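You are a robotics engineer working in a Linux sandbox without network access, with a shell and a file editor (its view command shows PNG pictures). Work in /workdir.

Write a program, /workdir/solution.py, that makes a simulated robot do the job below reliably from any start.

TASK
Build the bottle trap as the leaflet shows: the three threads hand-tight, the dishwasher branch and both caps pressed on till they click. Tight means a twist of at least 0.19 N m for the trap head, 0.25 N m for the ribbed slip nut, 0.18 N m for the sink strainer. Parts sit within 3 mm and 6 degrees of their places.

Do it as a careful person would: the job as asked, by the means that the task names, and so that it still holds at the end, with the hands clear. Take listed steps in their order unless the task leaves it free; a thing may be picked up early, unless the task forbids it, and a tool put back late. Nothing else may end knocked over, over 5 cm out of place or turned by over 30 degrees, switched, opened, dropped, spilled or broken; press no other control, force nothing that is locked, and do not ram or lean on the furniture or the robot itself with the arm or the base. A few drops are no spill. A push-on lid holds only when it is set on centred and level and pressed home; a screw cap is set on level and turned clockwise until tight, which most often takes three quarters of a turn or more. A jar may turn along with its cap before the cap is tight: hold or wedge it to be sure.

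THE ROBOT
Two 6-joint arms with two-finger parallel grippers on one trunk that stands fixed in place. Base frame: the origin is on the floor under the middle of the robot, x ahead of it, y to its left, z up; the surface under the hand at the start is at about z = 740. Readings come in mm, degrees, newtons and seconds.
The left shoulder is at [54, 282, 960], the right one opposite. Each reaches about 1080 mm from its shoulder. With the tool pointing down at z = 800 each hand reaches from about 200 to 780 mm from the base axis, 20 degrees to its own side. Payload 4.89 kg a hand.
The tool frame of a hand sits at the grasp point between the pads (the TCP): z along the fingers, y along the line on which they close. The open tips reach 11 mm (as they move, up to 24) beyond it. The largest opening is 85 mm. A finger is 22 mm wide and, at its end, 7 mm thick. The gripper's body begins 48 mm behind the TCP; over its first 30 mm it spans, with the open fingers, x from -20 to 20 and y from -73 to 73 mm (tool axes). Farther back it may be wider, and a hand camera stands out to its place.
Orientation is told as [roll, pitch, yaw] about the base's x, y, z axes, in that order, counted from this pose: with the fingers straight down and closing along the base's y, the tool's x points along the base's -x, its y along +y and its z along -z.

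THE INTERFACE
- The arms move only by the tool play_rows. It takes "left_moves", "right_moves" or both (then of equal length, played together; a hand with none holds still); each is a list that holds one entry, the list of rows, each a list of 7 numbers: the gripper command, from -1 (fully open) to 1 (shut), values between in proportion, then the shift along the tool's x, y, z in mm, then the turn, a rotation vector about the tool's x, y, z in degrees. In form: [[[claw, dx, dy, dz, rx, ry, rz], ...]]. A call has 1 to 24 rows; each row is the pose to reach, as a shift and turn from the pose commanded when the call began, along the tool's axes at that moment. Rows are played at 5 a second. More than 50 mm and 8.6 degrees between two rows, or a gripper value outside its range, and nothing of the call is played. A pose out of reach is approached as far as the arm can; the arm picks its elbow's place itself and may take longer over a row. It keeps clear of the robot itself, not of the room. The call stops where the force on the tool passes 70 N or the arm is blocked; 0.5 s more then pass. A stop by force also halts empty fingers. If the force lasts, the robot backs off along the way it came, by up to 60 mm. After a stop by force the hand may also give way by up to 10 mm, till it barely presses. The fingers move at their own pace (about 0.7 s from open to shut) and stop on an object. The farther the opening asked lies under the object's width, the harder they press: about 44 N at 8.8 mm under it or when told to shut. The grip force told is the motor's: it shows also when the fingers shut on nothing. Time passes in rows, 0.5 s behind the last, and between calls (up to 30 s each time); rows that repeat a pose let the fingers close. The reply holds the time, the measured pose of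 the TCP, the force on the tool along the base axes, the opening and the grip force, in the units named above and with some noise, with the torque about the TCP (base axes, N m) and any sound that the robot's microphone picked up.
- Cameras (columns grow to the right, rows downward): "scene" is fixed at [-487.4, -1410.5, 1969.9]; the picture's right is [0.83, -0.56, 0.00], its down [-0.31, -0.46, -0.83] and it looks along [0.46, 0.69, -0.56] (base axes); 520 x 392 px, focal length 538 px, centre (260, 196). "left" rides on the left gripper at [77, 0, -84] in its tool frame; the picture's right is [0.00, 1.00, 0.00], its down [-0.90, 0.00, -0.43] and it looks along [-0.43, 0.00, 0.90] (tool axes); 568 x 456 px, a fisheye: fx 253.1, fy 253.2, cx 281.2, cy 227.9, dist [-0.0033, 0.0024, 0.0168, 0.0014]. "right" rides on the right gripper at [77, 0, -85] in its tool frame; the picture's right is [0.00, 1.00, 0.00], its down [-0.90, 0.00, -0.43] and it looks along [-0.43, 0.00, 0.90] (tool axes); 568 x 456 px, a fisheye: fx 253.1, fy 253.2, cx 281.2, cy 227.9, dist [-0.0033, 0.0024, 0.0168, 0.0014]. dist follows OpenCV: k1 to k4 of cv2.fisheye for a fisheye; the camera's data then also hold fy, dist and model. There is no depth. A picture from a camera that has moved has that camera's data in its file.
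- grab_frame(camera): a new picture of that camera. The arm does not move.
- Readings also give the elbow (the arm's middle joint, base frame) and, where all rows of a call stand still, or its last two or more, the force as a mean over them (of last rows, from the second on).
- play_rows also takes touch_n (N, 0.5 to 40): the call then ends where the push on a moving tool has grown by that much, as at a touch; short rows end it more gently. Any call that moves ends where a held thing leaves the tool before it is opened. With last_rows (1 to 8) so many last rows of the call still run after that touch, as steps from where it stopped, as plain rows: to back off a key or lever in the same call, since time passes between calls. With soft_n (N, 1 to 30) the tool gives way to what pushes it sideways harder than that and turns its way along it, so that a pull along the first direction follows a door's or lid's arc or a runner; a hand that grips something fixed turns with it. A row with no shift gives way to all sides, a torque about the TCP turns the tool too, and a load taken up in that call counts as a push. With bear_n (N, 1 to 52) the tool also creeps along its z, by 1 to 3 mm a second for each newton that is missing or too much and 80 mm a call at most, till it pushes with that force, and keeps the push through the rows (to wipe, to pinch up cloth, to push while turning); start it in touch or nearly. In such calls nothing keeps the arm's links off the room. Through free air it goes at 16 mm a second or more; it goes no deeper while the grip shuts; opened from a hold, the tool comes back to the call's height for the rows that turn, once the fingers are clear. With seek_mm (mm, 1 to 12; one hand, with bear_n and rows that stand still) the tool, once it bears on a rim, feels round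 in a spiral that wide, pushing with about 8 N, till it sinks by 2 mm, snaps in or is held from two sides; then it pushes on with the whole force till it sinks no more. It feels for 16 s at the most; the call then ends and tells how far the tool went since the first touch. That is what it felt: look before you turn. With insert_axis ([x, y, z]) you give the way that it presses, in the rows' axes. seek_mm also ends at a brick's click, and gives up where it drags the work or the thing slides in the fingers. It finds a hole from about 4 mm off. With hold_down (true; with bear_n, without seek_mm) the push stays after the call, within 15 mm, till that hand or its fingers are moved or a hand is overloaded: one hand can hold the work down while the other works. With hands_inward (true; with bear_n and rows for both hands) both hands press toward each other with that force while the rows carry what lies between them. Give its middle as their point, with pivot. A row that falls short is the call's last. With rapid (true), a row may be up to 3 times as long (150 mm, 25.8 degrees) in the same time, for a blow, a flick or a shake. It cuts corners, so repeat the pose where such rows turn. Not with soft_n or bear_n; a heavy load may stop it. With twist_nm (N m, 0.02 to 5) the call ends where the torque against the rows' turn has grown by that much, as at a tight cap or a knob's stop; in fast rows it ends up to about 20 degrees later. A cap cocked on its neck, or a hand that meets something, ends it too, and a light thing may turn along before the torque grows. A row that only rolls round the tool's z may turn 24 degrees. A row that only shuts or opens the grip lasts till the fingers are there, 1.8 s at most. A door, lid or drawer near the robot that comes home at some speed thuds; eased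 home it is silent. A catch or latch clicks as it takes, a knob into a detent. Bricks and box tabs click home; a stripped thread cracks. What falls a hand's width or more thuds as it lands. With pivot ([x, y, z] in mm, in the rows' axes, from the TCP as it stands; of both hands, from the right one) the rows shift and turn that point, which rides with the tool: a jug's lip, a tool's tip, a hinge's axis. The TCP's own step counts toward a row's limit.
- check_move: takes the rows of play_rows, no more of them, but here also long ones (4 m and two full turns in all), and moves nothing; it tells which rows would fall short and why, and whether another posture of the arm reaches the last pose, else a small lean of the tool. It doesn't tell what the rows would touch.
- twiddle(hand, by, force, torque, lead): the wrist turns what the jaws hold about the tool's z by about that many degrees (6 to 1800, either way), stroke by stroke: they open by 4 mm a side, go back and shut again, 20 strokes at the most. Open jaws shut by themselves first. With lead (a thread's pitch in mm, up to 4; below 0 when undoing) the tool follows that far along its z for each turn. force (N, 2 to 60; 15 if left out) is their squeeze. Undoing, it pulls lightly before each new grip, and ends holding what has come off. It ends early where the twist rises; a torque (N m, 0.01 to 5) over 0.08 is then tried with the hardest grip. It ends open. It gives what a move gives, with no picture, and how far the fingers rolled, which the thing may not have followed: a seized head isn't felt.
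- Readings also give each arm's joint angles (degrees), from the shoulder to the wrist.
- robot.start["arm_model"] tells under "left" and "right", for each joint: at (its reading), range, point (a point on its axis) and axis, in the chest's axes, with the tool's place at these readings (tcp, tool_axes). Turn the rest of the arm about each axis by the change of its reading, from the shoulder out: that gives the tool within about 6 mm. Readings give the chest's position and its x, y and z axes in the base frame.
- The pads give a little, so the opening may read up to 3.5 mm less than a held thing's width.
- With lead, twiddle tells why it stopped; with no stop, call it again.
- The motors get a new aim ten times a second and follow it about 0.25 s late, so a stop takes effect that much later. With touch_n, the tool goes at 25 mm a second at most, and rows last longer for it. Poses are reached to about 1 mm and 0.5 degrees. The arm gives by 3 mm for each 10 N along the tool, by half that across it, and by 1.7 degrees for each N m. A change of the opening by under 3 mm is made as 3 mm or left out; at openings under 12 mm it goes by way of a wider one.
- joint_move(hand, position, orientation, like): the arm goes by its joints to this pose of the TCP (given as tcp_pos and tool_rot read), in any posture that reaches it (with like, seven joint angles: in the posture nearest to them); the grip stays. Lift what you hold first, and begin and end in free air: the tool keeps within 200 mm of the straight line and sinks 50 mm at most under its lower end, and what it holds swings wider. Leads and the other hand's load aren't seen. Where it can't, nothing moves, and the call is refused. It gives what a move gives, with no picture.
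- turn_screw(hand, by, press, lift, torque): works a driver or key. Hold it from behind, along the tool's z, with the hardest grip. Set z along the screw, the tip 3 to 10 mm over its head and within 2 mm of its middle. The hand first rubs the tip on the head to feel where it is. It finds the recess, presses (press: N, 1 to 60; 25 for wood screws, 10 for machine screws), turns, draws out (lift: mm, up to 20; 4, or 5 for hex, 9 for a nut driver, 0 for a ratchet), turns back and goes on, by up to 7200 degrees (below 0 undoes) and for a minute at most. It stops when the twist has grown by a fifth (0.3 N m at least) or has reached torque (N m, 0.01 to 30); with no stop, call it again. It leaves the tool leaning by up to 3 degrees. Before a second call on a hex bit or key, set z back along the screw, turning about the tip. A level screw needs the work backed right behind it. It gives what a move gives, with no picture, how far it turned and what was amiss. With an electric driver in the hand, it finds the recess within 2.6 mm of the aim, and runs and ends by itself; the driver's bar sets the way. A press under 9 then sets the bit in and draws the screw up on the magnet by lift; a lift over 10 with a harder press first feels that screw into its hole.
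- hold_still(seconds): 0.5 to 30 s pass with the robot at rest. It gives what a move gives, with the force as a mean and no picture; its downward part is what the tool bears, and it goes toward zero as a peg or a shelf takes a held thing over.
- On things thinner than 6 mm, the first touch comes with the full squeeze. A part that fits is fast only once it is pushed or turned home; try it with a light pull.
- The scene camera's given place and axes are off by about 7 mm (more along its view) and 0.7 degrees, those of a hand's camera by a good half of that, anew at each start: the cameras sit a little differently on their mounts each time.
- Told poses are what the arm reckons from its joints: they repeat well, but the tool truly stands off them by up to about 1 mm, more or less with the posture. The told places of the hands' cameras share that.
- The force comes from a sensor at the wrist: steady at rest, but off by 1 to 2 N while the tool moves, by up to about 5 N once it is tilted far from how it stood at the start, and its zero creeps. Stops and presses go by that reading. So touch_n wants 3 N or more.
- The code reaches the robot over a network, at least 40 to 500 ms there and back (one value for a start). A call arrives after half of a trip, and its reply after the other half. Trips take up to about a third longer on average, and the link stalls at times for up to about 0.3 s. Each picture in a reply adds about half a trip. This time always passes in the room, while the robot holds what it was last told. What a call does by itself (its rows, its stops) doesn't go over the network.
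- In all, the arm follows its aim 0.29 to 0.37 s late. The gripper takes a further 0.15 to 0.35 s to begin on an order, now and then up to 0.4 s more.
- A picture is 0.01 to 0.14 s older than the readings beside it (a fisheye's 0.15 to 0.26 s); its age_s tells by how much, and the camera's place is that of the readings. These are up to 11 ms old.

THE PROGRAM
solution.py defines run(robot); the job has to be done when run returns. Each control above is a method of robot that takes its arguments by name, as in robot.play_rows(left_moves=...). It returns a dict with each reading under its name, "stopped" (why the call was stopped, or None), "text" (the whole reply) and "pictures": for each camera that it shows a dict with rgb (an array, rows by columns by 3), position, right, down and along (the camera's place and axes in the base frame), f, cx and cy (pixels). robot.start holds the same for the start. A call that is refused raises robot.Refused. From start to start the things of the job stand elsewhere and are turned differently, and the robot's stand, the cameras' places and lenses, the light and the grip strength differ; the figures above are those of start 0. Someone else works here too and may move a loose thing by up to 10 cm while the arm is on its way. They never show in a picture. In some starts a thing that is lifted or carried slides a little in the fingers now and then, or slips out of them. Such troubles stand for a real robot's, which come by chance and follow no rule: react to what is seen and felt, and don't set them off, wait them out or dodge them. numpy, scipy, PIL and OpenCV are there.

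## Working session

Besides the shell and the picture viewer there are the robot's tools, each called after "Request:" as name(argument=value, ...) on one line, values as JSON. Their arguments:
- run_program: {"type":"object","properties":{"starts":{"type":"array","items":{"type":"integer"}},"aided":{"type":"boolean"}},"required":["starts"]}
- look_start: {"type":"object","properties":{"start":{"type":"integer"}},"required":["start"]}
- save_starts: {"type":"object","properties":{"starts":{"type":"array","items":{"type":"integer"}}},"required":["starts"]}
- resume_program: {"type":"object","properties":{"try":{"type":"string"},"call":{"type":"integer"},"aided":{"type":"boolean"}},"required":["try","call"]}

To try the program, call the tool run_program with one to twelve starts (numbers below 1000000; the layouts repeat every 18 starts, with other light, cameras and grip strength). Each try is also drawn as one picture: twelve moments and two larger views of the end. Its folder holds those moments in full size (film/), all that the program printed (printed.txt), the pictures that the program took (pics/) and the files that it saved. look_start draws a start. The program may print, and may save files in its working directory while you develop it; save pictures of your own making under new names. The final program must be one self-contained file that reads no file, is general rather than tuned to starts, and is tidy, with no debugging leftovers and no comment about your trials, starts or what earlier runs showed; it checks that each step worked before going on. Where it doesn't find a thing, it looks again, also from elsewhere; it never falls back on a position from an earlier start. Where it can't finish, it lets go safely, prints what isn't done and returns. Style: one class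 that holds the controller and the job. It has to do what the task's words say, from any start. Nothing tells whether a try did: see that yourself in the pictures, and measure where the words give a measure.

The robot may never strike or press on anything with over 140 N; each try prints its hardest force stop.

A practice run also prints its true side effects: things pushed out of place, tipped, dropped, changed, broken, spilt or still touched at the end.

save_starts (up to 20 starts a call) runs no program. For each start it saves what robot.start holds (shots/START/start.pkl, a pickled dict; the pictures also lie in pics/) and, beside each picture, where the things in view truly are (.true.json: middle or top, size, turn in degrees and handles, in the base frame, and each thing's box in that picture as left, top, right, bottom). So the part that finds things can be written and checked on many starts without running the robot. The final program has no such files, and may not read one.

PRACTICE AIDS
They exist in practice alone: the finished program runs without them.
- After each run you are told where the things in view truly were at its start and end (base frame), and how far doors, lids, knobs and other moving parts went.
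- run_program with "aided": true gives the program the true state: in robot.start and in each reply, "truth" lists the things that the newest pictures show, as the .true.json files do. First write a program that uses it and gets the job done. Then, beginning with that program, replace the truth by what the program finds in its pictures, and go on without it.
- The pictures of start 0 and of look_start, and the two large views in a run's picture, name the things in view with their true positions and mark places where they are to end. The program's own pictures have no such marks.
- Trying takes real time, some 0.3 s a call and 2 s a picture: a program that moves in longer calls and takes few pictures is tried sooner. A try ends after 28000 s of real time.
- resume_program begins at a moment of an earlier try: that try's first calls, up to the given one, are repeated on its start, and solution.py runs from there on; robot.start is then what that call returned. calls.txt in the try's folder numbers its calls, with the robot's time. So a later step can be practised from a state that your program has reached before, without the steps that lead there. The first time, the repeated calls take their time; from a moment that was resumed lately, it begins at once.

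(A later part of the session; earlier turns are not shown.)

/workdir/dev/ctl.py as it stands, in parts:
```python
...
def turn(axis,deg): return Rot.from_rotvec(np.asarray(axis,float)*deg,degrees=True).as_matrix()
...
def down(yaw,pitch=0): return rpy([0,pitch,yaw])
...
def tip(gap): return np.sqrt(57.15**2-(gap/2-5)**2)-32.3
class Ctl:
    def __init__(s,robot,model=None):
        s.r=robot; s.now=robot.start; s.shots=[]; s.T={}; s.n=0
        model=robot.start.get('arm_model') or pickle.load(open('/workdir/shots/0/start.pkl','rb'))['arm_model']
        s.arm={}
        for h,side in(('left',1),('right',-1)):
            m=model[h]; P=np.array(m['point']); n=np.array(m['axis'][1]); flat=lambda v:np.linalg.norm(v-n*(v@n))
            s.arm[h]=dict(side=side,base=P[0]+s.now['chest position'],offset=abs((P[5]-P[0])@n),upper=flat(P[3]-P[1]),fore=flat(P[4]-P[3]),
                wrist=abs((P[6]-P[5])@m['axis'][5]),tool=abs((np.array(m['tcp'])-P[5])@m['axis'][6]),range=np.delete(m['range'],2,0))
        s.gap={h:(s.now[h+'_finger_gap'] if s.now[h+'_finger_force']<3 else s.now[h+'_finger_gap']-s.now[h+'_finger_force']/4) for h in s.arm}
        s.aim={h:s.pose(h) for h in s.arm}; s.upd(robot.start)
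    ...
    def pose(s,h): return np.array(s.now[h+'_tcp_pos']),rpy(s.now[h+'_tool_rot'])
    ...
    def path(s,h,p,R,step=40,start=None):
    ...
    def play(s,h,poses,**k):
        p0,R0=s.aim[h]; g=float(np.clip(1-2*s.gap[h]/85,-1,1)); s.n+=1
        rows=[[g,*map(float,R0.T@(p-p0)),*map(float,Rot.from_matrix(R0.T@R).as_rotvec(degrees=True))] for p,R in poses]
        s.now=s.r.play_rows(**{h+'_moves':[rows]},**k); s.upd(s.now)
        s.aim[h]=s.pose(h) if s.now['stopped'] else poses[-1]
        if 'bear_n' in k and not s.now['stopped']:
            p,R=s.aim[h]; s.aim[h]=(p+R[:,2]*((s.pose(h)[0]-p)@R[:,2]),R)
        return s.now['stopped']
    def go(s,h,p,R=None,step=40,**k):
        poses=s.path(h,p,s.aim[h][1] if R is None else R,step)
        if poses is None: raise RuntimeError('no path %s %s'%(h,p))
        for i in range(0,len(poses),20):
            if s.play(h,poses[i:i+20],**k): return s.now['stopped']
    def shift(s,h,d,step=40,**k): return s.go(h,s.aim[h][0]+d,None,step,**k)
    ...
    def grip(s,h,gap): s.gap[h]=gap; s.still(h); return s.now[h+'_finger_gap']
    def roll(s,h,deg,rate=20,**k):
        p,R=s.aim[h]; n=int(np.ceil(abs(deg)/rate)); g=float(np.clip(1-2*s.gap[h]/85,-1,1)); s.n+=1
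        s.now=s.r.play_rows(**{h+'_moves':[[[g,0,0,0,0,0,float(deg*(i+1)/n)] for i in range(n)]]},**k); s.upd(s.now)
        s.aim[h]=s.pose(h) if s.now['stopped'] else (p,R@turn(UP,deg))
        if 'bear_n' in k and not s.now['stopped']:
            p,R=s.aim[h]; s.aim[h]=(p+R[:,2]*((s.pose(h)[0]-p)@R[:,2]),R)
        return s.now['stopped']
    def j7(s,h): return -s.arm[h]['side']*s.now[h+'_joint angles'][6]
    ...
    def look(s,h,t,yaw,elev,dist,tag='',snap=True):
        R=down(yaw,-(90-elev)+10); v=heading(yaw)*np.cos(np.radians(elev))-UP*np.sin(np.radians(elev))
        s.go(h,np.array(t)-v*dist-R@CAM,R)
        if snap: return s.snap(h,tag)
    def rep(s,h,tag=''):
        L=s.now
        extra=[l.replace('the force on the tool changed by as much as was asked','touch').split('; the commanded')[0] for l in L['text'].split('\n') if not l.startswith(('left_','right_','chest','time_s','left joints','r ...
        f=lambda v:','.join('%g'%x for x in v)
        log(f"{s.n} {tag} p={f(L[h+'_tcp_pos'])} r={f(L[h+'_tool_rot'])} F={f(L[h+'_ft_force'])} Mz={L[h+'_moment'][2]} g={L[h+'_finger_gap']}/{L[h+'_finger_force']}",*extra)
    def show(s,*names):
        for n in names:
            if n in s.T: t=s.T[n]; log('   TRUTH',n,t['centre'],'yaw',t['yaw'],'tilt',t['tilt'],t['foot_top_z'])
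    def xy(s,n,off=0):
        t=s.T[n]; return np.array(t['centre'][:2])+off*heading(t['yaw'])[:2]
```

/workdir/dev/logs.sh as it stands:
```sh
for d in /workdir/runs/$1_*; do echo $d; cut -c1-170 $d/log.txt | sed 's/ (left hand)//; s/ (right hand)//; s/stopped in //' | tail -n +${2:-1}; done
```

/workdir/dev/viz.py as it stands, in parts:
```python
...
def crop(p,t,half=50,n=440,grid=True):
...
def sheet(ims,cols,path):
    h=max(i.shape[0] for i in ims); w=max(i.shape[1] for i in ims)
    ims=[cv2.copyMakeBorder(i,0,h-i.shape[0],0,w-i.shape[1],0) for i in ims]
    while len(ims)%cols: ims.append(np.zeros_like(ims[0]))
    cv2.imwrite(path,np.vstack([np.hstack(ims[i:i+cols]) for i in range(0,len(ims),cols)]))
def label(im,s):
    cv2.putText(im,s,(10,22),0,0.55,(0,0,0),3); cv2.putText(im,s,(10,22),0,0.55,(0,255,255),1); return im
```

```bash
cd /workdir; sh dev/logs.sh 014
```

```text
/workdir/runs/014_start32
first [-0.3 -0.6  0.2] [0.  0.  0.1]
same [ 0.  -0.2  0.8] [0.  0.  0.1]
same [-0.1 -0.5  0.4] [0.  0.  0.1]
same [-0.3 -0.4  0.4] [0.  0.  0.1]
same [ 0.4 -0.6  0. ] [0.  0.  0.1]
corr [-0.3 -0.1  0.3] [0.  0.  0.1]
corr [-0.1 -0.1  0.3] [0.  0.  0.1]
corr [-0.2  0.6  0.2] [0.  0.  0.1]
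corr [ 0.  -0.1  0.1] [0.  0.  0.1]
down [ 0.3 -0.  -0.5] [0.  0.  0.1]
down [ 0.1 -0.2 -0.8] [0.  0.  0.1]
down [ 0.  -0.4 -1. ] [0.  0.  0.1]
down [ 0.3 -0.  -0.6] [0.  0.  0.1]
wait [ 0.2 -0.  -0.7] [0.  0.  0.1]
first [ 0.5 -0.5  0. ] [-0.3  0.  -0.1]
same [ 0.1 -0.6  0. ] [-0.2 -0.1 -0.1]
same [ 0.5 -0.3  0.4] [-0.3  0.   0. ]
same [ 0.5 -0.7  0.6] [-0.3  0.   0. ]
same [ 0.6 -0.2  0.4] [-0.3  0.  -0.1]
corr [-0.4 -0.2  0.1] [-0.3  0.   0. ]
corr [0.1 0.1 0.2] [-0.3  0.   0. ]
corr [ 0.4  0.1 -0.4] [-0.3  0.   0. ]
corr [-0.1 -0.1  0.4] [-0.3  0.   0. ]
down [-0.5 -0.4 -0.8] [-0.3  0.  -0.1]
down [-0.2 -0.3 -0.9] [-0.3  0.  -0.1]
down [-0.2 -0.4 -0.8] [-0.3  0.  -0.1]
down [-0.3 -0.5 -0.5] [-0.3  0.  -0.1]
wait [-0.3 -0.5 -0.4] [-0.3  0.  -0.1]
first [-0.2 -0.8  0.2] [ 0.2  0.  -0. ]
same [ 0.1 -0.7  0.7] [0.2 0.  0.1]
same [ 0.  -0.7  0.6] [0.2 0.  0.1]
same [-0.1 -0.5  0. ] [0.2 0.  0.1]
same [-0.1 -0.8  0.6] [0.2 0.  0.1]
corr [ 0.5  0.4 -0.6] [0.2 0.  0.1]
corr [ 0.  -0.7  0.7] [0.2 0.  0.1]
corr [-0.4  0.3 -0.4] [0.2 0.  0.1]
corr [ 0.5 -0.1 -0.2] [0.2 0.  0.1]
down [-0.2  0.2  0.1] [0.2 0.  0.1]
down [-0.2  0.1  0.3] [0.2 0.  0.1]
down [-0.2  0.1 -0.1] [0.2 0.  0.1]
down [-0.4  0.1  0.3] [0.2 0.  0.1]
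wait [-0.4  0.1  0.3] [0.2 0.  0.1]
```

```bash
cd /workdir; python - <<'E'
s=open('dev/ctl.py').read()
s=s.replace("""        s.aim[h]=s.pose(h) if s.now['stopped'] else poses[-1]
""","""        s.aim[h]=s.pose(h) if s.now['stopped'] else poses[-1]
        if not k and np.linalg.norm(s.now[h+'_ft_force'])<3 and np.linalg.norm(poses[-1][0]-p0)>3:
            p,R=s.aim[h]; q,Q=s.pose(h); s.aim[h]=(p+0.25*(q-p),R@turn(Rot.from_matrix(R.T@Q).as_rotvec(degrees=True),0.25))
""")
open('dev/ctl.py','w').write(s)
E
cat > dev/seq.py <<'E'
from ctl import *
class Seq(Ctl):
    def pick(c,h,n,ztip,w,yaw,squeeze=4,up=1000,off=0,extra=14):
        z=ztip+tip(w); c.gap[h]=min(85,w+extra); P=c.xy(n,off)
        c.go(h,[*P,max(c.aim[h][0][2],up)],down(yaw)); P=c.xy(n,off); c.go(h,[*P,z+50]); P=c.xy(n,off)
        if c.go(h,[*P,z],touch_n=6): c.rep(h,'!!! bump')
        c.grip(h,w-squeeze); c.rep(h,'grip '+n); z=c.pose(h)[0][2]-c.T[n]['foot_top_z'][0]
        c.shift(h,[0,0,12],step=5); c.go(h,[*P,up],step=20); c.show(n); return z
    def lower(c,h,n,xy,z,zfrom,zto,yaw,touch=5):
        c.go(h,[*xy,max(c.aim[h][0][2],z+zfrom+10)],down(yaw),step=20); c.go(h,[*xy,z+zfrom],step=20)
        c.go(h,[*xy,z+zto],step=6,touch_n=touch); c.rep(h,'lowered, base z %.1f'%(c.pose(h)[0][2]-z)); c.show(n)
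    def let(c,h,n,up=40,d=10):
        p=c.pose(h)[0]; c.grip(h,c.now[h+'_finger_gap']+d); c.go(h,p+[0,0,up],step=20); c.show(n)
    def screw(c,h,n,xy,w,T=0.3,bear=10):
        tot=0
        for i in range(7):
            room=160-c.j7(h)
            if room<100:
                p=c.pose(h)[0]; c.grip(h,w+12); c.roll(h,-160-c.j7(h),24); c.go(h,[*xy,p[2]]); c.grip(h,w-10); room=160-c.j7(h)
            a=c.j7(h); st=c.roll(h,room,16,bear_n=bear,twist_nm=0.07); tot+=c.j7(h)-a; c.rep(h,'turn %d'%tot); c.show(n)
            if st: break
        for i in range(14):
            if c.j7(h)>160:
                p=c.pose(h)[0]; c.grip(h,w+12); c.roll(h,-150,24); c.go(h,[*xy,p[2]]); c.grip(h,w-10)
            a=c.j7(h); c.roll(h,4,2,bear_n=bear+5); tot+=c.j7(h)-a; c.rep(h,'more %d yaw %s'%(tot,[c.T[k]['yaw'] for k in('trap bowl stand','trap head','dip tube','dishwasher branch',n)]))
            if c.now[h+'_moment'][2]>T: break
    def press(c,h,n,z):
        for i in range(10):
            p=c.pose(h)[0]; c.shift(h,[0,0,-2]); c.rep(h,'press %.1f'%(c.pose(h)[0][2]-z)); c.show(n)
            if c.now[h+'_ft_force'][2]>36: break
        c.shift(h,[0,0,c.now[h+'_ft_force'][2]*0.3])
    def left(c):
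        h='left'; S=c.xy('trap bowl stand')
        z=c.pick(h,'catch cup',818-9,42,90,up=930); c.lower(h,'catch cup',S,z,836,768,0); c.let(h,'catch cup',80)
        z=c.pick(h,'bowl seal',754,50,90,squeeze=0.6,up=870)
        c.go(h,[*S,870],step=15); c.go(h,[*S,831+tip(50)],step=3); c.let(h,'bowl seal',80)
        z=c.pick(h,'trap head',826-12,40.8,90,squeeze=10,up=940,off=-31.5)
        c.lower(h,'trap head',S,z,845,815,85); c.screw(h,'trap head',S,40.8,0.36); c.let(h,'trap head',80)
        V=c.xy('trap head',63.5-31.5); c.look(h,[*V,890],0,90,150,'vent'); c.look(h,[*S,894],0,90,150,'head')
        y=c.T['trap head']['yaw']+180
        z=c.pick(h,'vent float',776-8,15,0,up=950); c.lower(h,'vent float',V,z,895,860,y); c.let(h,'vent float',60); c.look(h,[*V,890],0,90,150,'vent')
        z=c.pick(h,'vent cap',778-13,31,90,squeeze=10,up=960); c.lower(h,'vent cap',V,z,900,860,y); c.press(h,'vent cap',z); c.let(h,'vent cap',80)
        c.go(h,[450,400,1050],down(0))
    def right(c):
        h='right'; S=c.xy('trap bowl stand')
        z=c.pick(h,'dip tube',905-20,32,0,squeeze=8,up=1080); c.lower(h,'dip tube',S,z,900,770,0); c.let(h,'dip tube',60)
        top=c.T['dip tube']['foot_top_z'][1]; up=top+70
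        z=c.pick(h,'slip washer',759,40.5,0,up=up); c.lower(h,'slip washer',S,z,top+5,top-30,0); c.let(h,'slip washer',60)
        z=c.pick(h,'ribbed slip nut',756,49,0,squeeze=10,up=up); c.lower(h,'ribbed slip nut',S,z,top+5,870,0)
        c.screw(h,'ribbed slip nut',S,49,0.33); c.let(h,'ribbed slip nut',100); c.show('dip tube','slip washer')
    def right2(c):
        h='right'; S=c.xy('trap bowl stand'); top=c.T['dip tube']['foot_top_z'][1]; up=top+100
        y=c.T['dishwasher branch']['yaw']
        z=c.pick(h,'dishwasher branch',806-14,48,y,squeeze=10,up=up,off=-20); c.lower(h,'dishwasher branch',S,z,top+5,top-40,-90); c.press(h,'dishwasher branch',z); c.let(h,'dishwasher branch',60)
        top=c.T['dishwasher branch']['foot_top_z'][1]; up=top+80
        V=c.xy('dishwasher branch',-20); c.look(h,[*V,top],0,90,150,'branch')
E
cat > solution.py <<'E'
import sys,time; sys.path.insert(0,'/workdir/dev')
from seq import *
def run(robot):
    c=Seq(robot)
    c.left(); c.right(); c.right2()
E
cat > /tmp/v.py <<'E'
import sys; sys.path.insert(0,'/workdir/dev')
from viz import *
S=pickle.load(open('runs/003_start0/shots.pkl','rb'))
ims=[]
for i in [20,21,22,23,24,25,16,17,9,10,28,29,11,12,3,4,30,31]:
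    p=S[i]; t=[t for t in p['truth'] if t['name']==p['tag']][0]
    ims.append(label(crop(p,t['centre'],90 if i>=30 else 50,330)[0],p['tag']))
sheet(ims,6,'/tmp/a.png')
E
python /tmp/v.py
```

```text
(no output)
```

View /tmp/a.png

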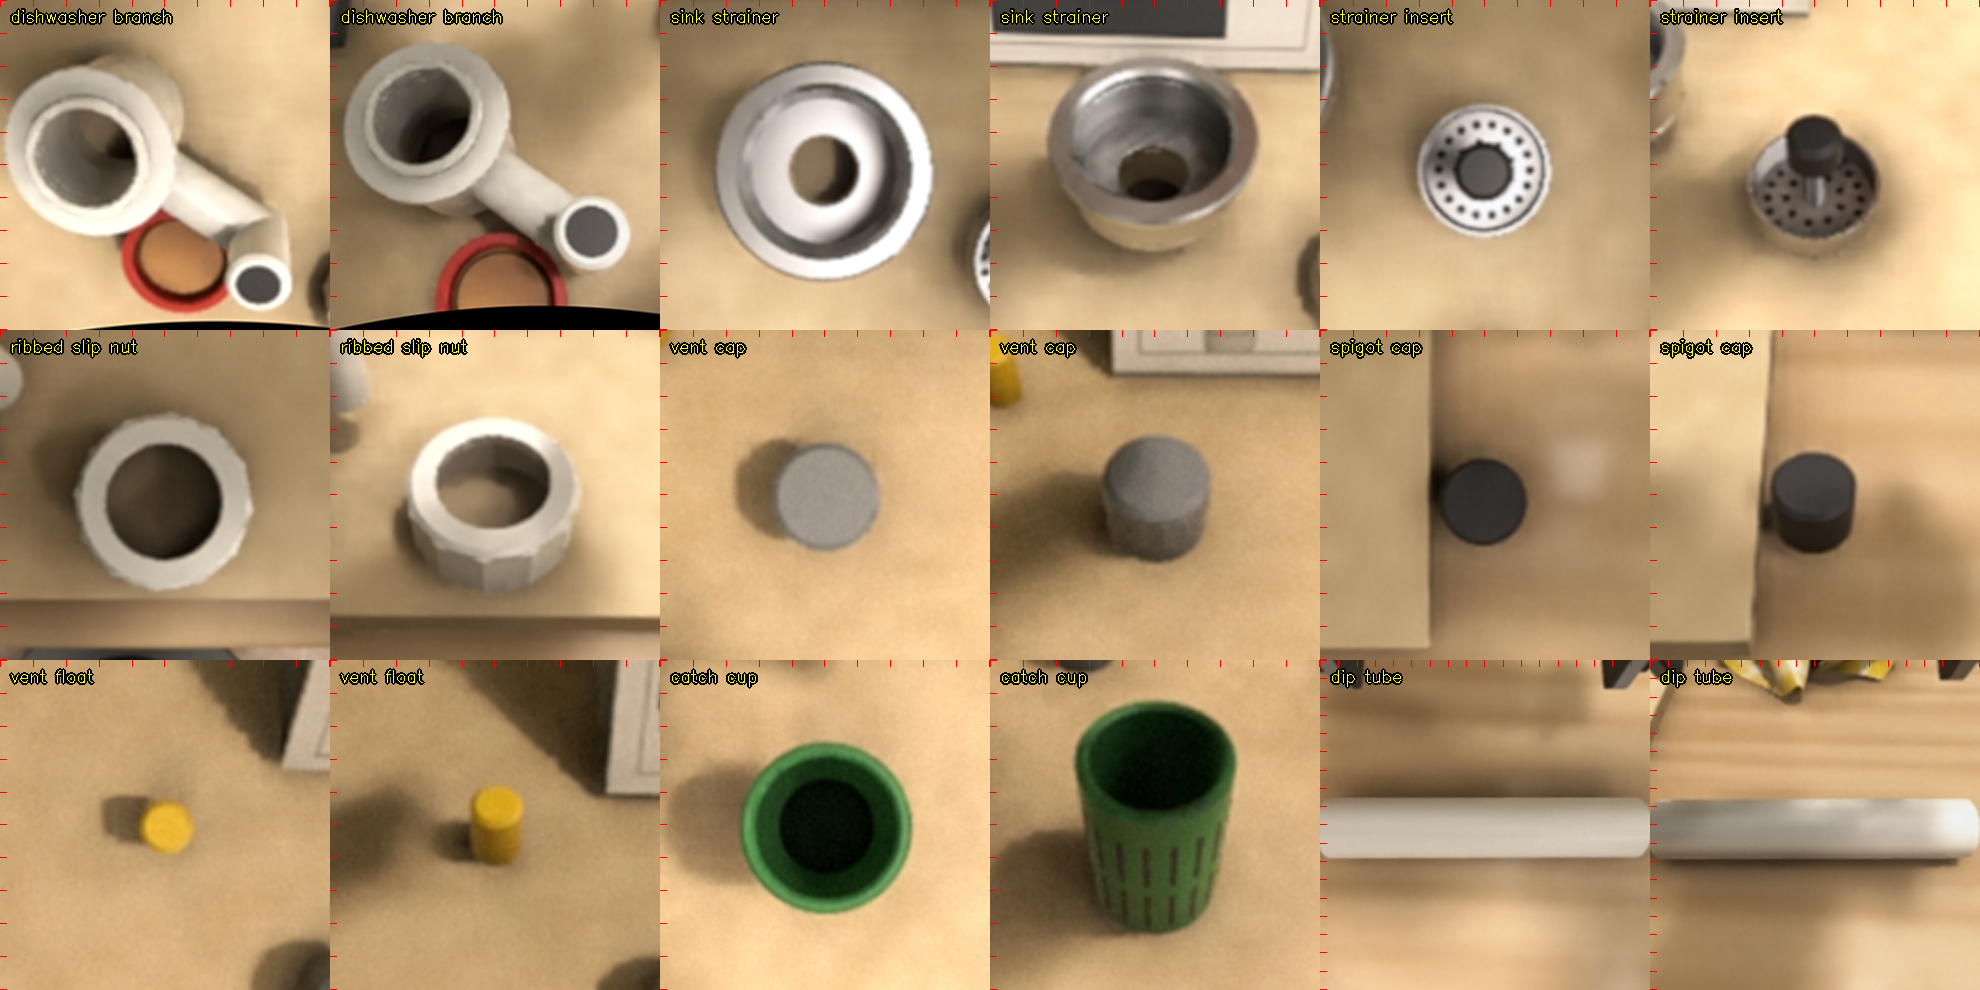

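```bash
cd /workdir; sed -i "s/off=-20)/off=20)/; s/V=c.xy('dishwasher branch',-20)/V=c.xy('dishwasher branch',-5)/" dev/seq.py
```

```text
(no output)
```

Request:
run_program(starts=[14,50], aided=true)

```text
start 14: the program ran to its end; ended at 356 s after 174 calls; force stops 0; side effects: none; picture: runs/015_start14/film.png
truly, at the start (base frame, mm): catch cup middle [699.0, 122.0, 785.0], turned 156.0 degrees; bowl seal middle [495.0, 250.0, 763.0], turned -90.0 degrees; vent float middle [552.0, 164.0, 764.0], turned 35.0 degrees; dip tube middle [606.0, -375.0, 822.0], turned 21.0 degrees; slip washer middle [485.0, -140.0, 764.0], turned -90.0 degrees; strainer gasket middle [585.0, -300.0, 763.0], turned -90.0 degrees; strainer insert middle [685.0, -220.0, 770.0], turned -90.0 degrees; trap head middle [595.0, 248.0, 789.0], turned -90.0 degrees; vent cap middle [526.0, 337.0, 765.0], turned -159.0 degrees; ribbed slip nut middle [477.0, -234.0, 763.0], turned 79.0 degrees; dishwasher branch middle [498.0, -49.0, 779.0], turned -63.0 degrees; spigot cap middle [676.0, -377.0, 750.0], turned 52.0 degrees; sink strainer middle [683.0, -121.0, 772.0], turned 95.0 degrees; trap bowl stand middle [635.0, 0.0, 791.0], turned -90.0 degrees; trap parts board middle [690.0, 0.0, 761.0], turned -90.0 degrees; yellow dish towel middle [820.0, -491.0, 769.0], its own corners [[933.0, -545.0, 746.0], [835.0, -499.0, 741.0], [741.0, -443.0, 741.0], [850.0, -430.0, 741.0]], 16% lying open
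truly, at the end (base frame, mm): catch cup middle [634.0, -1.0, 807.0], turned 66.0 degrees; vent float middle [629.0, -65.0, 887.0], turned 120.0 degrees; dip tube middle [634.0, 0.0, 859.0], turned 21.0 degrees; slip washer middle [634.0, 0.0, 898.0], turned -91.0 degrees; strainer gasket middle [585.0, -300.0, 763.0], turned -90.0 degrees; strainer insert middle [685.0, -220.0, 770.0], turned -90.0 degrees; trap head middle [632.0, -31.0, 857.0], turned -95.0 degrees; vent cap middle [629.0, -64.0, 893.0], turned -169.0 degrees; ribbed slip nut middle [634.0, 0.0, 901.0], turned -141.0 degrees; dishwasher branch middle [635.0, 21.0, 951.0], turned -90.0 degrees; spigot cap middle [676.0, -377.0, 750.0], turned 52.0 degrees; sink strainer middle [683.0, -121.0, 772.0], turned 95.0 degrees; leaflet middle [839.0, 0.0, 885.0], turned -90.0 degrees; trap bowl stand middle [634.0, 0.0, 791.0], turned -90.0 degrees; trap parts board middle [690.0, 0.0, 761.0], turned -90.0 degrees

start 50: the program ran to its end; ended at 420 s after 185 calls; force stops 0; side effects: none; picture: runs/015_start50/film.png
truly, at the start (base frame, mm): catch cup middle [699.0, 122.0, 785.0], turned 156.0 degrees; bowl seal middle [495.0, 250.0, 763.0], turned -90.0 degrees; vent float middle [552.0, 164.0, 764.0], turned 35.0 degrees; dip tube middle [606.0, -375.0, 822.0], turned 21.0 degrees; slip washer middle [485.0, -140.0, 764.0], turned -90.0 degrees; strainer gasket middle [585.0, -300.0, 763.0], turned -90.0 degrees; strainer insert middle [685.0, -220.0, 770.0], turned -90.0 degrees; trap head middle [595.0, 249.0, 789.0], turned -90.0 degrees; vent cap middle [526.0, 337.0, 765.0], turned -159.0 degrees; ribbed slip nut middle [477.0, -234.0, 763.0], turned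 79.0 degrees; dishwasher branch middle [498.0, -49.0, 779.0], turned -63.0 degrees; spigot cap middle [676.0, -377.0, 750.0], turned 52.0 degrees; sink strainer middle [683.0, -121.0, 772.0], turned 95.0 degrees; trap bowl stand middle [635.0, 0.0, 791.0], turned -90.0 degrees; trap parts board middle [690.0, 0.0, 761.0], turned -90.0 degrees; leaflet middle [839.0, 0.0, 885.0], turned -90.0 degrees
truly, at the end (base frame, mm): catch cup middle [642.0, -1.0, 807.0], turned 59.0 degrees; vent float middle [628.0, -62.0, 887.0], turned 112.0 degrees; dip tube middle [641.0, 0.0, 859.0], turned 21.0 degrees; slip washer middle [642.0, 0.0, 898.0], turned -91.0 degrees; strainer gasket middle [585.0, -300.0, 763.0], turned -90.0 degrees; strainer insert middle [685.0, -220.0, 770.0], turned -90.0 degrees; trap head middle [635.0, -31.0, 857.0], turned -102.0 degrees; vent cap middle [628.0, -63.0, 893.0], turned -177.0 degrees; ribbed slip nut middle [641.0, 0.0, 897.0], turned -28.0 degrees; dishwasher branch middle [642.0, 20.0, 951.0], turned -92.0 degrees; spigot cap middle [676.0, -377.0, 750.0], turned 52.0 degrees; sink strainer middle [683.0, -121.0, 772.0], turned 95.0 degrees; leaflet middle [839.0, 0.0, 885.0], turned -90.0 degrees; trap bowl stand middle [641.0, 0.0, 791.0], turned -97.0 degrees; trap parts board middle [690.0, 0.0, 761.0], turned -90.0 degrees
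```

```bash
cd /workdir; sh dev/logs.sh 015 | sed 's/ r=[^ ]*//; s/TRUTH//; s/tilt 0//'
```

```text
/workdir/runs/015_start14
4 grip catch cup p=699.5,122.3,831.9 F=0.2,0,0.1 Mz=0.01 g=41.6/16.3
    catch cup [699.0, 122.0, 883.0] yaw 156.0  [850.0, 916.0]
9 lowered, base z 773.9 p=635.3,-0.3,853.8 F=-0.1,-0.1,0.2 Mz=0.02 g=41.6/16.6 row 15: touch
    catch cup [635.0, -1.0, 807.0] yaw 67.0  [774.0, 840.0]
    catch cup [635.0, -1.0, 807.0] yaw 67.0  [774.0, 840.0]
15 grip bowl seal p=495.1,250.1,775.5 F=-0.1,-0.2,-0.1 Mz=0.01 g=50.0/0.2
    bowl seal [495.0, 250.0, 858.0] yaw -90.0  [855.0, 861.0]
    bowl seal [635.0, 0.0, 833.0] yaw -90.0  [830.0, 836.0]
26 grip trap head p=595.2,279.5,837 F=-0.2,-0.3,0.3 Mz=0.0 g=40.9/39.9
    trap head [595.0, 248.0, 892.0] yaw -90.0  [855.0, 929.0]
31 lowered, base z 826.1 p=635.3,-0.7,911.1 F=0.7,-0.7,-0.4 Mz=0.0 g=40.9/39.8 row 6: touch
    trap head [632.0, -31.0, 863.0] yaw -95.0  [826.0, 900.0]
32 turn 270 p=636.2,0.2,909.5 F=0.3,2.3,9 Mz=0.04 g=40.9/40.4
    trap head [666.0, -3.0, 861.0] yaw -5.0  [824.0, 898.0]
37 turn 590 p=635.3,0.4,905.7 F=-2.4,1.3,10 Mz=0.04 g=40.9/37.5
    trap head [661.0, 18.0, 860.0] yaw 34.0  [823.0, 897.0]
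42 turn 908 p=635.1,0.4,904.2 F=-2,1.5,9.9 Mz=0.04 g=40.0/37.3
    trap head [643.0, 30.0, 858.0] yaw 74.0  [821.0, 895.0]
47 turn 1065 p=635.3,0.2,903 F=-0.8,-0.4,0.4 Mz=-0.23 g=40.3/37.6 row 12: the torque grew by the amount asked
    trap head [639.0, -31.0, 857.0] yaw -81.0  [820.0, 894.0]
48 more 1069 yaw [-90.0, -84.0, 21.0, -63.0, -84.0] p=635.3,0.2,902.9 F=-4,2,18.3 Mz=0.29 g=40.3/38.3
49 more 1072 yaw [-90.0, -88.0, 21.0, -63.0, -88.0] p=635.3,0.2,902.9 F=-2.9,1.2,14.7 Mz=0.34 g=40.3/38.5
50 more 1076 yaw [-90.0, -92.0, 21.0, -63.0, -92.0] p=635.3,0.1,902.9 F=-3.1,1.7,14.1 Mz=0.35 g=40.3/39.0
51 more 1080 yaw [-90.0, -95.0, 21.0, -63.0, -95.0] p=635.4,0.1,902.8 F=-2.6,0.7,13.7 Mz=0.51 g=40.3/38.5
    trap head [632.0, -32.0, 857.0] yaw -95.0  [820.0, 894.0]
61 grip vent float p=551.2,164.3,790.9 F=0.1,0.2,0.2 Mz=0.02 g=14.8/16.4
    vent float [553.0, 164.0, 921.0] yaw 35.0  [909.0, 933.0]
66 lowered, base z 875.8 p=629.3,-64.1,914.7 F=0,-0.1,0.5 Mz=0.01 g=14.8/17.0 row 6: touch
    vent float [629.0, -63.0, 888.0] yaw 120.0  [876.0, 900.0]
    vent float [629.0, -63.0, 887.0] yaw 119.0  [875.0, 899.0]
74 grip vent cap p=525.1,336.5,788.6 F=-0.1,-0.2,-0.3 Mz=0.01 g=30.8/36.5
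    vent cap [525.0, 338.0, 936.0] yaw -159.0  [923.0, 949.0]
80 lowered, base z 881.7 p=629.6,-64,918.3 F=0,-0.1,0.8 Mz=0.01 g=30.8/36.5 row 6: touch
    vent cap [629.0, -64.0, 894.0] yaw -165.0  [881.0, 907.0]
81 press 881.6 p=629.6,-64,918.2 F=-0.3,0.2,3.7 Mz=0.0 g=30.8/36.1
    vent cap [629.0, -64.0, 894.0] yaw -165.0  [881.0, 907.0]
82 press 881.5 p=629.7,-64.2,918.1 F=-1,0.3,7.8 Mz=0.01 g=30.8/36.2
    vent cap [629.0, -64.0, 894.0] yaw -165.0  [881.0, 907.0]
83 press 880.2 p=629.3,-64.2,916.8 F=0,-0.8,9.7 Mz=0.01 g=30.8/36.4 heard: snap
    vent cap [629.0, -64.0, 893.0] yaw -165.0  [880.0, 906.0]
84 press 880.2 p=629.4,-64.2,916.8 F=-2.8,-1,13.9 Mz=0.04 g=30.8/36.4
    vent cap [629.0, -64.0, 893.0] yaw -165.0  [880.0, 906.0]
85 press 880.2 p=629.4,-64.2,916.8 F=-3.9,-0.5,17.6 Mz=0.04 g=30.8/36.0
    vent cap [629.0, -64.0, 893.0] yaw -165.0  [880.0, 906.0]
86 press 880.2 p=629.4,-64.2,916.8 F=-4.2,-0.2,21.5 Mz=0.05 g=30.8/36.6
    vent cap [629.0, -64.0, 893.0] yaw -165.0  [880.0, 906.0]
87 press 880.1 p=629.4,-64.2,916.7 F=-5.3,0.7,25.5 Mz=0.05 g=30.8/36.4
    vent cap [629.0, -64.0, 893.0] yaw -165.0  [880.0, 906.0]
88 press 879.0 p=629.2,-64.3,915.6 F=-5.6,0.8,27.5 Mz=0.08 g=30.8/36.5
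    vent cap [629.0, -64.0, 893.0] yaw -167.0  [880.0, 906.0]
89 press 877.6 p=629.6,-64.6,914.2 F=-5.9,1.4,27.4 Mz=0.05 g=30.4/35.6
    vent cap [629.0, -64.0, 893.0] yaw -168.0  [880.0, 906.0]
90 press 877.5 p=629.7,-64.6,914.1 F=-6.2,1.9,31.5 Mz=0.05 g=30.4/35.1
    vent cap [629.0, -64.0, 893.0] yaw -168.0  [880.0, 906.0]
    vent cap [629.0, -64.0, 893.0] yaw -169.0  [880.0, 906.0]
98 grip dip tube p=605.7,-375.3,909.1 F=-0.3,0.5,0 Mz=-0.01 g=32.0/33.7
    dip tube [606.0, -375.0, 994.0] yaw 21.0  [911.0, 1076.0]
105 lowered, base z 776.8 p=634.6,-0.2,945.9 F=0.1,0.3,0.6 Mz=0.0 g=32.0/33.4 row 9: touch
    dip tube [635.0, 0.0, 859.0] yaw 21.0  [777.0, 942.0]
    dip tube [635.0, 0.0, 859.0] yaw 21.0  [777.0, 942.0]
111 grip slip washer p=484.8,-140.3,782.2 F=0.1,0,0.3 Mz=0.02 g=40.3/16.1
    slip washer [484.0, -140.0, 994.0] yaw -90.0  [990.0, 998.0]
116 lowered, base z 912.3 p=634.5,-0.1,934.5 F=0,-0.2,0.2 Mz=0.02 g=40.3/16.3
    slip washer [635.0, 0.0, 916.0] yaw -90.0  [912.0, 920.0]
    slip washer [635.0, 1.0, 898.0] yaw -90.0  [894.0, 902.0]
122 grip ribbed slip nut p=477.1,-234.3,777.9 F=-0.3,0,0.4 Mz=0.0 g=48.1/36.2
    ribbed slip nut [477.0, -234.0, 998.0] yaw 79.0  [987.0, 1009.0]
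127 lowered, base z 890.4 p=634.6,-0.7,916.3 F=0.1,0.3,0.4 Mz=0.01 g=48.1/36.4 row 14: touch
    ribbed slip nut [634.0, 0.0, 902.0] yaw 79.0  [891.0, 913.0]
128 turn 134 p=634.8,-0.8,915.8 F=1.1,-2,10.1 Mz=0.07 g=48.1/36.8
    ribbed slip nut [634.0, 0.0, 901.0] yaw -55.0  [890.0, 912.0]
133 turn 166 p=634,-0.3,911 F=-0.2,-0.5,0.3 Mz=-0.02 g=48.4/35.0 row 4: the torque grew by the amount asked
    ribbed slip nut [634.0, 0.0, 901.0] yaw -86.0  [890.0, 912.0]
134 more 170 yaw [-90.0, -95.0, 21.0, -63.0, -90.0] p=634,-0.2,910.9 F=-3.1,-2.2,15.8 Mz=0.05 g=48.4/35.4
135 more 174 yaw [-90.0, -95.0, 21.0, -63.0, -94.0] p=634,-0.2,910.9 F=-3.1,-2.4,15.7 Mz=0.05 g=48.4/34.5
136 more 178 yaw [-90.0, -95.0, 21.0, -63.0, -98.0] p=634,-0.2,910.9 F=-3.5,-2,15.8 Mz=0.03 g=48.4/35.1
137 more 182 yaw [-90.0, -95.0, 21.0, -63.0, -102.0] p=634.1,-0.1,910.8 F=-3.7,-2.7,16.4 Mz=0.05 g=48.4/35.1
138 more 186 yaw [-90.0, -95.0, 21.0, -63.0, -106.0] p=634.1,-0.1,910.8 F=-2.5,-2.5,14.2 Mz=0.05 g=48.4/35.5
139 more 190 yaw [-90.0, -95.0, 21.0, -63.0, -109.0] p=634.2,0.1,911 F=-2.8,-2.3,13.7 Mz=0.05 g=48.4/35.1
140 more 194 yaw [-90.0, -95.0, 21.0, -63.0, -113.0] p=634.3,0.1,910.9 F=-3.2,-2.4,14.5 Mz=0.04 g=48.4/35.4
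141 more 198 yaw [-90.0, -95.0, 21.0, -63.0, -117.0] p=634.3,0.2,910.9 F=-2.1,-2,14.1 Mz=0.04 g=48.4/34.3
142 more 202 yaw [-90.0, -95.0, 21.0, -63.0, -121.0] p=634.4,0.2,910.9 F=-2.6,-1.7,12.9 Mz=0.05 g=48.4/35.3
143 more 206 yaw [-90.0, -95.0, 21.0, -63.0, -125.0] p=634.4,0.2,910.8 F=-3.5,-2.7,16.3 Mz=0.05 g=48.4/35.0
144 more 210 yaw [-90.0, -95.0, 21.0, -63.0, -129.0] p=634.5,0.2,910.8 F=-3.1,-2.4,16.5 Mz=0.04 g=48.4/33.7
145 more 214 yaw [-90.0, -95.0, 21.0, -63.0, -133.0] p=634.5,0.2,910.8 F=-3.8,-2.3,16 Mz=0.04 g=48.4/35.0
146 more 218 yaw [-90.0, -95.0, 21.0, -63.0, -137.0] p=634.6,0.2,910.8 F=-2.4,-2.1,12.9 Mz=0.05 g=48.4/34.3
147 more 222 yaw [-90.0, -95.0, 21.0, -63.0, -141.0] p=634.7,0.3,910.7 F=-2.9,-2.7,14 Mz=0.05 g=48.4/34.7
    ribbed slip nut [634.0, 0.0, 901.0] yaw -141.0  [890.0, 912.0]
    dip tube [635.0, 0.0, 859.0] yaw 21.0  [777.0, 942.0]
    slip washer [634.0, 1.0, 898.0] yaw -90.0  [894.0, 902.0]
154 grip dishwasher branch p=506.8,-66.9,811.7 F=-0.1,0,0.2 Mz=0.02 g=48.1/36.3
    dishwasher branch [498.0, -49.0, 1008.0] yaw -63.0  [981.0, 1035.0]
159 lowered, base z 925.3 p=634.5,0.6,985 F=0.6,0.3,0.3 Mz=0.01 g=48.1/36.4 row 7: touch
    dishwasher branch [634.0, 21.0, 952.0] yaw -90.0  [925.0, 979.0]
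160 press 925.2 p=634.6,0.7,984.9 F=0.7,-0.1,3.2 Mz=0.02 g=48.1/36.3
    dishwasher branch [634.0, 21.0, 952.0] yaw -90.0  [925.0, 979.0]
161 press 925.1 p=634.7,0.1,984.8 F=0.7,-0.3,7.1 Mz=0.03 g=48.1/36.4
    dishwasher branch [634.0, 20.0, 952.0] yaw -90.0  [925.0, 979.0]
162 press 924.9 p=634.8,0.3,984.6 F=0,-0.4,11.2 Mz=0.01 g=48.1/35.9
    dishwasher branch [634.0, 21.0, 952.0] yaw -90.0  [925.0, 979.0]
163 press 924.8 p=634.8,0.6,984.5 F=-0.5,0.1,15.2 Mz=0.02 g=48.1/35.9
    dishwasher branch [634.0, 21.0, 952.0] yaw -90.0  [925.0, 979.0]
164 press 924.8 p=634.5,0.7,984.5 F=-0.3,-0.2,16.8 Mz=0.0 g=48.1/36.1
    dishwasher branch [634.0, 21.0, 952.0] yaw -90.0  [925.0, 979.0]
165 press 923.6 p=635.1,0.3,983.3 F=-0.5,0.1,19.3 Mz=0.02 g=48.1/36.3 heard: snap
    dishwasher branch [635.0, 21.0, 951.0] yaw -90.0  [924.0, 978.0]
166 press 923.6 p=634.9,0.5,983.3 F=-0.7,0,22.6 Mz=0.02 g=48.1/36.7
    dishwasher branch [635.0, 21.0, 951.0] yaw -90.0  [924.0, 978.0]
167 press 923.4 p=635.2,0.6,983.1 F=-1,-1.5,26.4 Mz=0.02 g=48.1/36.4
    dishwasher branch [635.0, 21.0, 951.0] yaw -90.0  [924.0, 978.0]
168 press 921.2 p=635.1,0.7,980.9 F=-1,-1.4,25.9 Mz=0.02 g=48.1/36.9
    dishwasher branch [635.0, 21.0, 951.0] yaw -90.0  [924.0, 978.0]
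169 press 919.4 p=635,1.1,979.1 F=-0.5,-1.3,26.1 Mz=0.03 g=48.1/36.3
    dishwasher branch [635.0, 21.0, 951.0] yaw -90.0  [924.0, 978.0]
    dishwasher branch [635.0, 21.0, 951.0] yaw -90.0  [924.0, 978.0]
/workdir/runs/015_start50
4 grip catch cup p=699.5,122.3,832.1 F=0,0.1,0.8 Mz=0.01 g=41.6/18.0
    catch cup [699.0, 122.0, 883.0] yaw 156.0  [850.0, 916.0]
9 lowered, base z 773.6 p=635.1,-0.4,853.7 F=0.2,0.4,1.4 Mz=0.01 g=41.6/17.9 row 15: touch
    catch cup [635.0, 0.0, 807.0] yaw 67.0  [774.0, 840.0]
    catch cup [635.0, 0.0, 807.0] yaw 66.0  [774.0, 840.0]
15 grip bowl seal p=495.3,250.5,775.2 F=0.3,0.6,0.4 Mz=0.0 g=49.9/0.3
    bowl seal [496.0, 250.0, 858.0] yaw -90.0 tilt 2 [854.0, 862.0]
    bowl seal [636.0, -1.0, 833.0] yaw -90.0  [830.0, 836.0]
26 grip trap head p=595.3,280.6,836.6 F=0.2,0.4,0.9 Mz=0.0 g=40.7/36.6
    trap head [595.0, 249.0, 892.0] yaw -90.0  [855.0, 929.0]
31 lowered, base z 825.9 p=634.5,0.7,910.5 F=-2.6,1.7,-0.7 Mz=0.03 g=40.7/36.4 row 6: touch
    trap head [632.0, -31.0, 863.0] yaw -95.0  [826.0, 900.0]
32 turn 270 p=634.2,0.2,909.2 F=-7.5,3.3,10 Mz=0.05 g=40.7/37.0
    trap head [667.0, -3.0, 861.0] yaw -6.0  [824.0, 899.0]
37 turn 590 p=636.9,0.2,904.7 F=-0.3,4.8,8.4 Mz=0.04 g=40.7/34.4
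    trap head [661.0, 18.0, 860.0] yaw 35.0  [823.0, 897.0]
42 turn 909 p=637,-0,903 F=0.1,5.2,10.9 Mz=0.04 g=40.0/33.3
    trap head [644.0, 31.0, 858.0] yaw 74.0  [821.0, 895.0]
47 turn 1071 p=638.1,0.7,902.2 F=3.6,-4,-0.3 Mz=-0.16 g=40.5/34.9 row 12: the torque grew by the amount asked
    trap head [644.0, -32.0, 857.0] yaw -84.0  [820.0, 894.0]
48 more 1074 yaw [-97.0, -87.0, 21.0, -63.0, -87.0] p=638.2,0.8,902.1 F=1.2,-0.5,19.6 Mz=0.22 g=40.5/34.9
49 more 1077 yaw [-97.0, -90.0, 21.0, -63.0, -90.0] p=638.3,1,902.1 F=2.3,-1.5,15.5 Mz=0.27 g=40.5/35.2
50 more 1081 yaw [-97.0, -94.0, 21.0, -63.0, -94.0] p=638.4,1.1,902.1 F=1.5,-1.4,15.1 Mz=0.32 g=40.5/35.6
51 more 1086 yaw [-97.0, -99.0, 21.0, -63.0, -99.0] p=638.6,1.3,902.1 F=1.8,-1.3,15.2 Mz=0.34 g=40.5/34.8
52 more 1089 yaw [-97.0, -102.0, 21.0, -63.0, -102.0] p=638.7,1.4,902 F=1.2,-2,15.7 Mz=0.6 g=40.5/35.0
    trap head [634.0, -31.0, 857.0] yaw -102.0  [820.0, 894.0]
62 grip vent float p=551.3,164.3,791.5 F=0.1,-0.1,0.3 Mz=0.02 g=14.7/18.5
    vent float [552.0, 164.0, 922.0] yaw 35.0  [910.0, 934.0]
67 lowered, base z 874.5 p=626.8,-62.2,914 F=0,0.2,1.2 Mz=0.01 g=14.7/18.9 row 7: touch
    vent float [627.0, -62.0, 887.0] yaw 113.0  [875.0, 899.0]
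    vent float [627.0, -62.0, 887.0] yaw 113.0  [875.0, 899.0]
75 grip vent cap p=526.1,337.6,790 F=0.2,0.8,0.8 Mz=0.01 g=30.8/33.7
    vent cap [526.0, 337.0, 936.0] yaw -159.0  [923.0, 949.0]
81 lowered, base z 879.7 p=627.3,-62.4,917.7 F=-0.2,-0.2,-1.7 Mz=0.02 g=30.8/33.8 heard: snap row 6: touch
    vent cap [627.0, -63.0, 893.0] yaw -172.0  [880.0, 906.0]
82 press 879.7 p=627.3,-62.4,917.7 F=-0.5,0.2,2.2 Mz=0.03 g=30.8/33.2
    vent cap [627.0, -63.0, 893.0] yaw -172.0  [880.0, 906.0]
83 press 879.6 p=627.2,-62.4,917.6 F=-0.6,0.6,6.7 Mz=0.05 g=30.8/33.6
    vent cap [627.0, -63.0, 893.0] yaw -172.0  [880.0, 906.0]
84 press 879.6 p=627.2,-62.5,917.6 F=-1.2,0.6,10.5 Mz=0.05 g=30.8/33.5
    vent cap [627.0, -63.0, 893.0] yaw -172.0  [880.0, 906.0]
85 press 879.5 p=627.2,-62.6,917.5 F=-2.1,1.2,14.6 Mz=0.05 g=30.8/33.7
    vent cap [628.0, -63.0, 893.0] yaw -172.0  [880.0, 906.0]
86 press 879.4 p=627.2,-62.6,917.4 F=-3.6,0.5,18.4 Mz=0.06 g=30.8/33.2
    vent cap [628.0, -63.0, 893.0] yaw -172.0  [880.0, 906.0]
87 press 877.8 p=627.3,-62.5,915.8 F=-4.9,0.4,18.1 Mz=0.1 g=30.4/33.1
    vent cap [628.0, -63.0, 893.0] yaw -174.0  [880.0, 906.0]
88 press 876.9 p=627.2,-62.5,914.9 F=-5,1,20.5 Mz=0.05 g=30.4/32.3
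    vent cap [628.0, -63.0, 893.0] yaw -175.0  [880.0, 906.0]
89 press 876.3 p=627.1,-62.4,914.3 F=-4.7,3,22.7 Mz=0.05 g=30.4/32.6
    vent cap [628.0, -63.0, 893.0] yaw -176.0  [880.0, 906.0]
90 press 875.0 p=627.1,-62.6,913 F=-5.1,3.4,24.6 Mz=0.05 g=30.4/32.8
    vent cap [628.0, -63.0, 893.0] yaw -177.0  [880.0, 906.0]
91 press 874.1 p=627.3,-62.7,912.1 F=-5.7,1.5,26.4 Mz=0.05 g=30.4/32.6
    vent cap [628.0, -63.0, 893.0] yaw -177.0  [880.0, 906.0]
    vent cap [628.0, -63.0, 893.0] yaw -177.0  [880.0, 906.0]
99 grip dip tube p=606.2,-375.5,908.9 F=-0.6,-0.4,0.9 Mz=0.0 g=31.9/30.8
    dip tube [606.0, -375.0, 993.0] yaw 21.0  [910.0, 1076.0]
106 lowered, base z 776.9 p=641.4,0.1,945.8 F=-0.4,-0.6,0.2 Mz=0.0 g=31.9/30.1 row 9: touch
    dip tube [642.0, 0.0, 859.0] yaw 21.0  [777.0, 942.0]
    dip tube [641.0, 0.0, 859.0] yaw 21.0  [777.0, 942.0]
112 grip slip washer p=483.8,-140.7,782.1 F=-0.6,-0.3,0.3 Mz=0.01 g=40.5/18.4
    slip washer [486.0, -140.0, 994.0] yaw -90.0  [990.0, 998.0]
117 lowered, base z 911.9 p=640.8,0.1,934 F=-0.4,-0.8,0.8 Mz=0.0 g=40.5/18.7
    slip washer [642.0, 0.0, 916.0] yaw -89.0 tilt 3 [911.0, 921.0]
    slip washer [641.0, 0.0, 898.0] yaw -91.0  [894.0, 902.0]
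123 grip ribbed slip nut p=477,-234.2,777.6 F=-0.7,0,1.2 Mz=0.0 g=48.0/33.1
    ribbed slip nut [476.0, -234.0, 998.0] yaw 79.0  [986.0, 1009.0]
128 lowered, base z 891.1 p=640.8,0.1,916.7 F=-1.5,-1.1,2.3 Mz=0.01 g=48.0/33.5 row 14: touch
    ribbed slip nut [641.0, 0.0, 902.0] yaw 79.0  [891.0, 913.0]
129 turn 134 p=641.6,0.4,916 F=-1.9,-2,10.1 Mz=0.04 g=48.0/33.8
    ribbed slip nut [641.0, 0.0, 901.0] yaw -56.0  [890.0, 912.0]
134 turn 454 p=641.8,0.9,909.7 F=0,0.7,10.1 Mz=0.04 g=48.4/32.0
    ribbed slip nut [641.0, 0.0, 899.0] yaw -14.0  [888.0, 910.0]
139 turn 773 p=641.3,0.1,903.1 F=-2.4,-1.5,11.3 Mz=0.04 g=48.8/31.0
    ribbed slip nut [641.0, 0.0, 898.0] yaw 27.0  [887.0, 909.0]
144 turn 774 p=641.6,0.1,899.8 F=-0.6,0.4,1.1 Mz=-0.19 g=48.8/34.7 row 2: the torque grew by the amount asked
    ribbed slip nut [641.0, 0.0, 898.0] yaw 26.0  [887.0, 909.0]
145 more 777 yaw [-97.0, -102.0, 22.0, -63.0, 23.0] p=641.6,0.1,899.7 F=-2.9,-2.2,15.2 Mz=0.03 g=48.8/34.7
146 more 781 yaw [-97.0, -102.0, 22.0, -63.0, 19.0] p=641.6,0.1,899.7 F=-2.5,-2.3,14.4 Mz=0.03 g=48.8/35.0
147 more 784 yaw [-97.0, -102.0, 22.0, -63.0, 15.0] p=641.6,0,899.7 F=-3.4,-3,16.8 Mz=0.15 g=48.8/34.5
148 more 789 yaw [-97.0, -102.0, 22.0, -63.0, 11.0] p=641.6,0,899.7 F=-3.3,-1.9,14.4 Mz=0.15 g=48.8/35.5
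149 more 793 yaw [-97.0, -102.0, 22.0, -63.0, 7.0] p=641.6,0,899.6 F=-3.3,-2.8,17.1 Mz=0.13 g=48.8/34.9
150 more 797 yaw [-97.0, -102.0, 22.0, -63.0, 3.0] p=641.6,0,899.6 F=-2.5,-2.3,15 Mz=0.08 g=48.8/34.6
151 more 801 yaw [-97.0, -102.0, 22.0, -63.0, -1.0] p=641.5,0,899.6 F=-3.3,-2.6,14.8 Mz=0.04 g=48.8/34.6
152 more 805 yaw [-97.0, -102.0, 22.0, -63.0, -5.0] p=641.5,0,899.5 F=-3.4,-2.2,14.9 Mz=0.16 g=48.8/35.4
153 more 808 yaw [-97.0, -102.0, 22.0, -63.0, -9.0] p=641.5,0,899.5 F=-2.3,-1.9,14.2 Mz=0.25 g=48.8/35.5
154 more 812 yaw [-97.0, -102.0, 22.0, -63.0, -13.0] p=641.5,0,899.5 F=-3.3,-3.3,17.2 Mz=0.22 g=48.8/35.0
155 more 817 yaw [-97.0, -102.0, 22.0, -63.0, -17.0] p=641.6,-0.1,899.4 F=-3,-2.6,15 Mz=0.19 g=48.8/35.6
156 more 821 yaw [-97.0, -102.0, 22.0, -63.0, -21.0] p=641.6,-0.1,899.4 F=-3.5,-1.8,14.8 Mz=0.16 g=48.8/34.7
157 more 824 yaw [-97.0, -102.0, 22.0, -63.0, -25.0] p=641.6,-0.1,899.4 F=-2.9,-1.3,14.8 Mz=0.13 g=48.8/34.2
158 more 828 yaw [-97.0, -102.0, 22.0, -63.0, -28.0] p=641.5,-0.1,899.4 F=-2.8,-2.3,14.7 Mz=0.33 g=48.8/35.4
    ribbed slip nut [641.0, 0.0, 897.0] yaw -28.0  [886.0, 908.0]
    dip tube [641.0, 0.0, 859.0] yaw 22.0  [777.0, 942.0]
    slip washer [642.0, 0.0, 898.0] yaw -91.0  [894.0, 902.0]
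165 grip dishwasher branch p=507.2,-68.1,812.1 F=0.2,-0.8,1.6 Mz=0.0 g=48.0/35.6
    dishwasher branch [497.0, -48.0, 1007.0] yaw -64.0  [980.0, 1035.0]
170 lowered, base z 925.1 p=641.9,0.2,985.2 F=-0.4,-0.2,1.8 Mz=0.0 g=48.0/35.8 row 7: touch
    dishwasher branch [642.0, 21.0, 952.0] yaw -91.0  [925.0, 979.0]
171 press 925.0 p=641.9,0.2,985.1 F=-0.5,-0.2,4.4 Mz=-0.01 g=48.0/35.5
    dishwasher branch [642.0, 21.0, 952.0] yaw -91.0  [925.0, 979.0]
172 press 924.9 p=641.9,0.2,985 F=-1.3,-1.2,8.8 Mz=0.03 g=48.0/35.4
    dishwasher branch [642.0, 21.0, 952.0] yaw -91.0  [925.0, 979.0]
173 press 924.8 p=642.1,0.1,984.9 F=-1.6,-1.3,12.2 Mz=-0.01 g=48.0/35.7
    dishwasher branch [642.0, 21.0, 952.0] yaw -91.0  [925.0, 979.0]
174 press 924.6 p=641.7,0.4,984.7 F=-1.3,-1.6,15.6 Mz=0.0 g=48.0/35.5
    dishwasher branch [642.0, 22.0, 952.0] yaw -91.0 tilt 1 [924.0, 979.0]
175 press 924.5 p=641.6,-0.1,984.6 F=-1,-0.1,17.2 Mz=0.0 g=48.0/35.4
    dishwasher branch [642.0, 21.0, 952.0] yaw -91.0 tilt 1 [924.0, 979.0]
176 press 922.3 p=642,-0.5,982.4 F=-1.8,-3.1,18.3 Mz=0.01 g=48.0/35.9 heard: snap
    dishwasher branch [642.0, 21.0, 951.0] yaw -91.0  [923.0, 978.0]
177 press 921.0 p=642,-0.2,981.1 F=-2.2,-1.7,20.1 Mz=0.01 g=48.0/35.3
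    dishwasher branch [642.0, 21.0, 951.0] yaw -91.0  [923.0, 978.0]
178 press 918.5 p=641.8,0.3,978.6 F=-0.9,-2.7,19.7 Mz=0.01 g=47.5/35.1
    dishwasher branch [642.0, 21.0, 951.0] yaw -91.0  [923.0, 978.0]
179 press 916.9 p=642,-0.1,977 F=-0.7,-0.6,19.5 Mz=0.01 g=47.5/34.2
    dishwasher branch [642.0, 21.0, 951.0] yaw -92.0  [923.0, 978.0]
180 press 914.3 p=641.8,0.4,974.4 F=-1.4,-1.8,19.3 Mz=0.02 g=47.5/35.0
    dishwasher branch [642.0, 21.0, 951.0] yaw -92.0  [923.0, 978.0]
    dishwasher branch [642.0, 20.0, 951.0] yaw -92.0  [924.0, 978.0]
```

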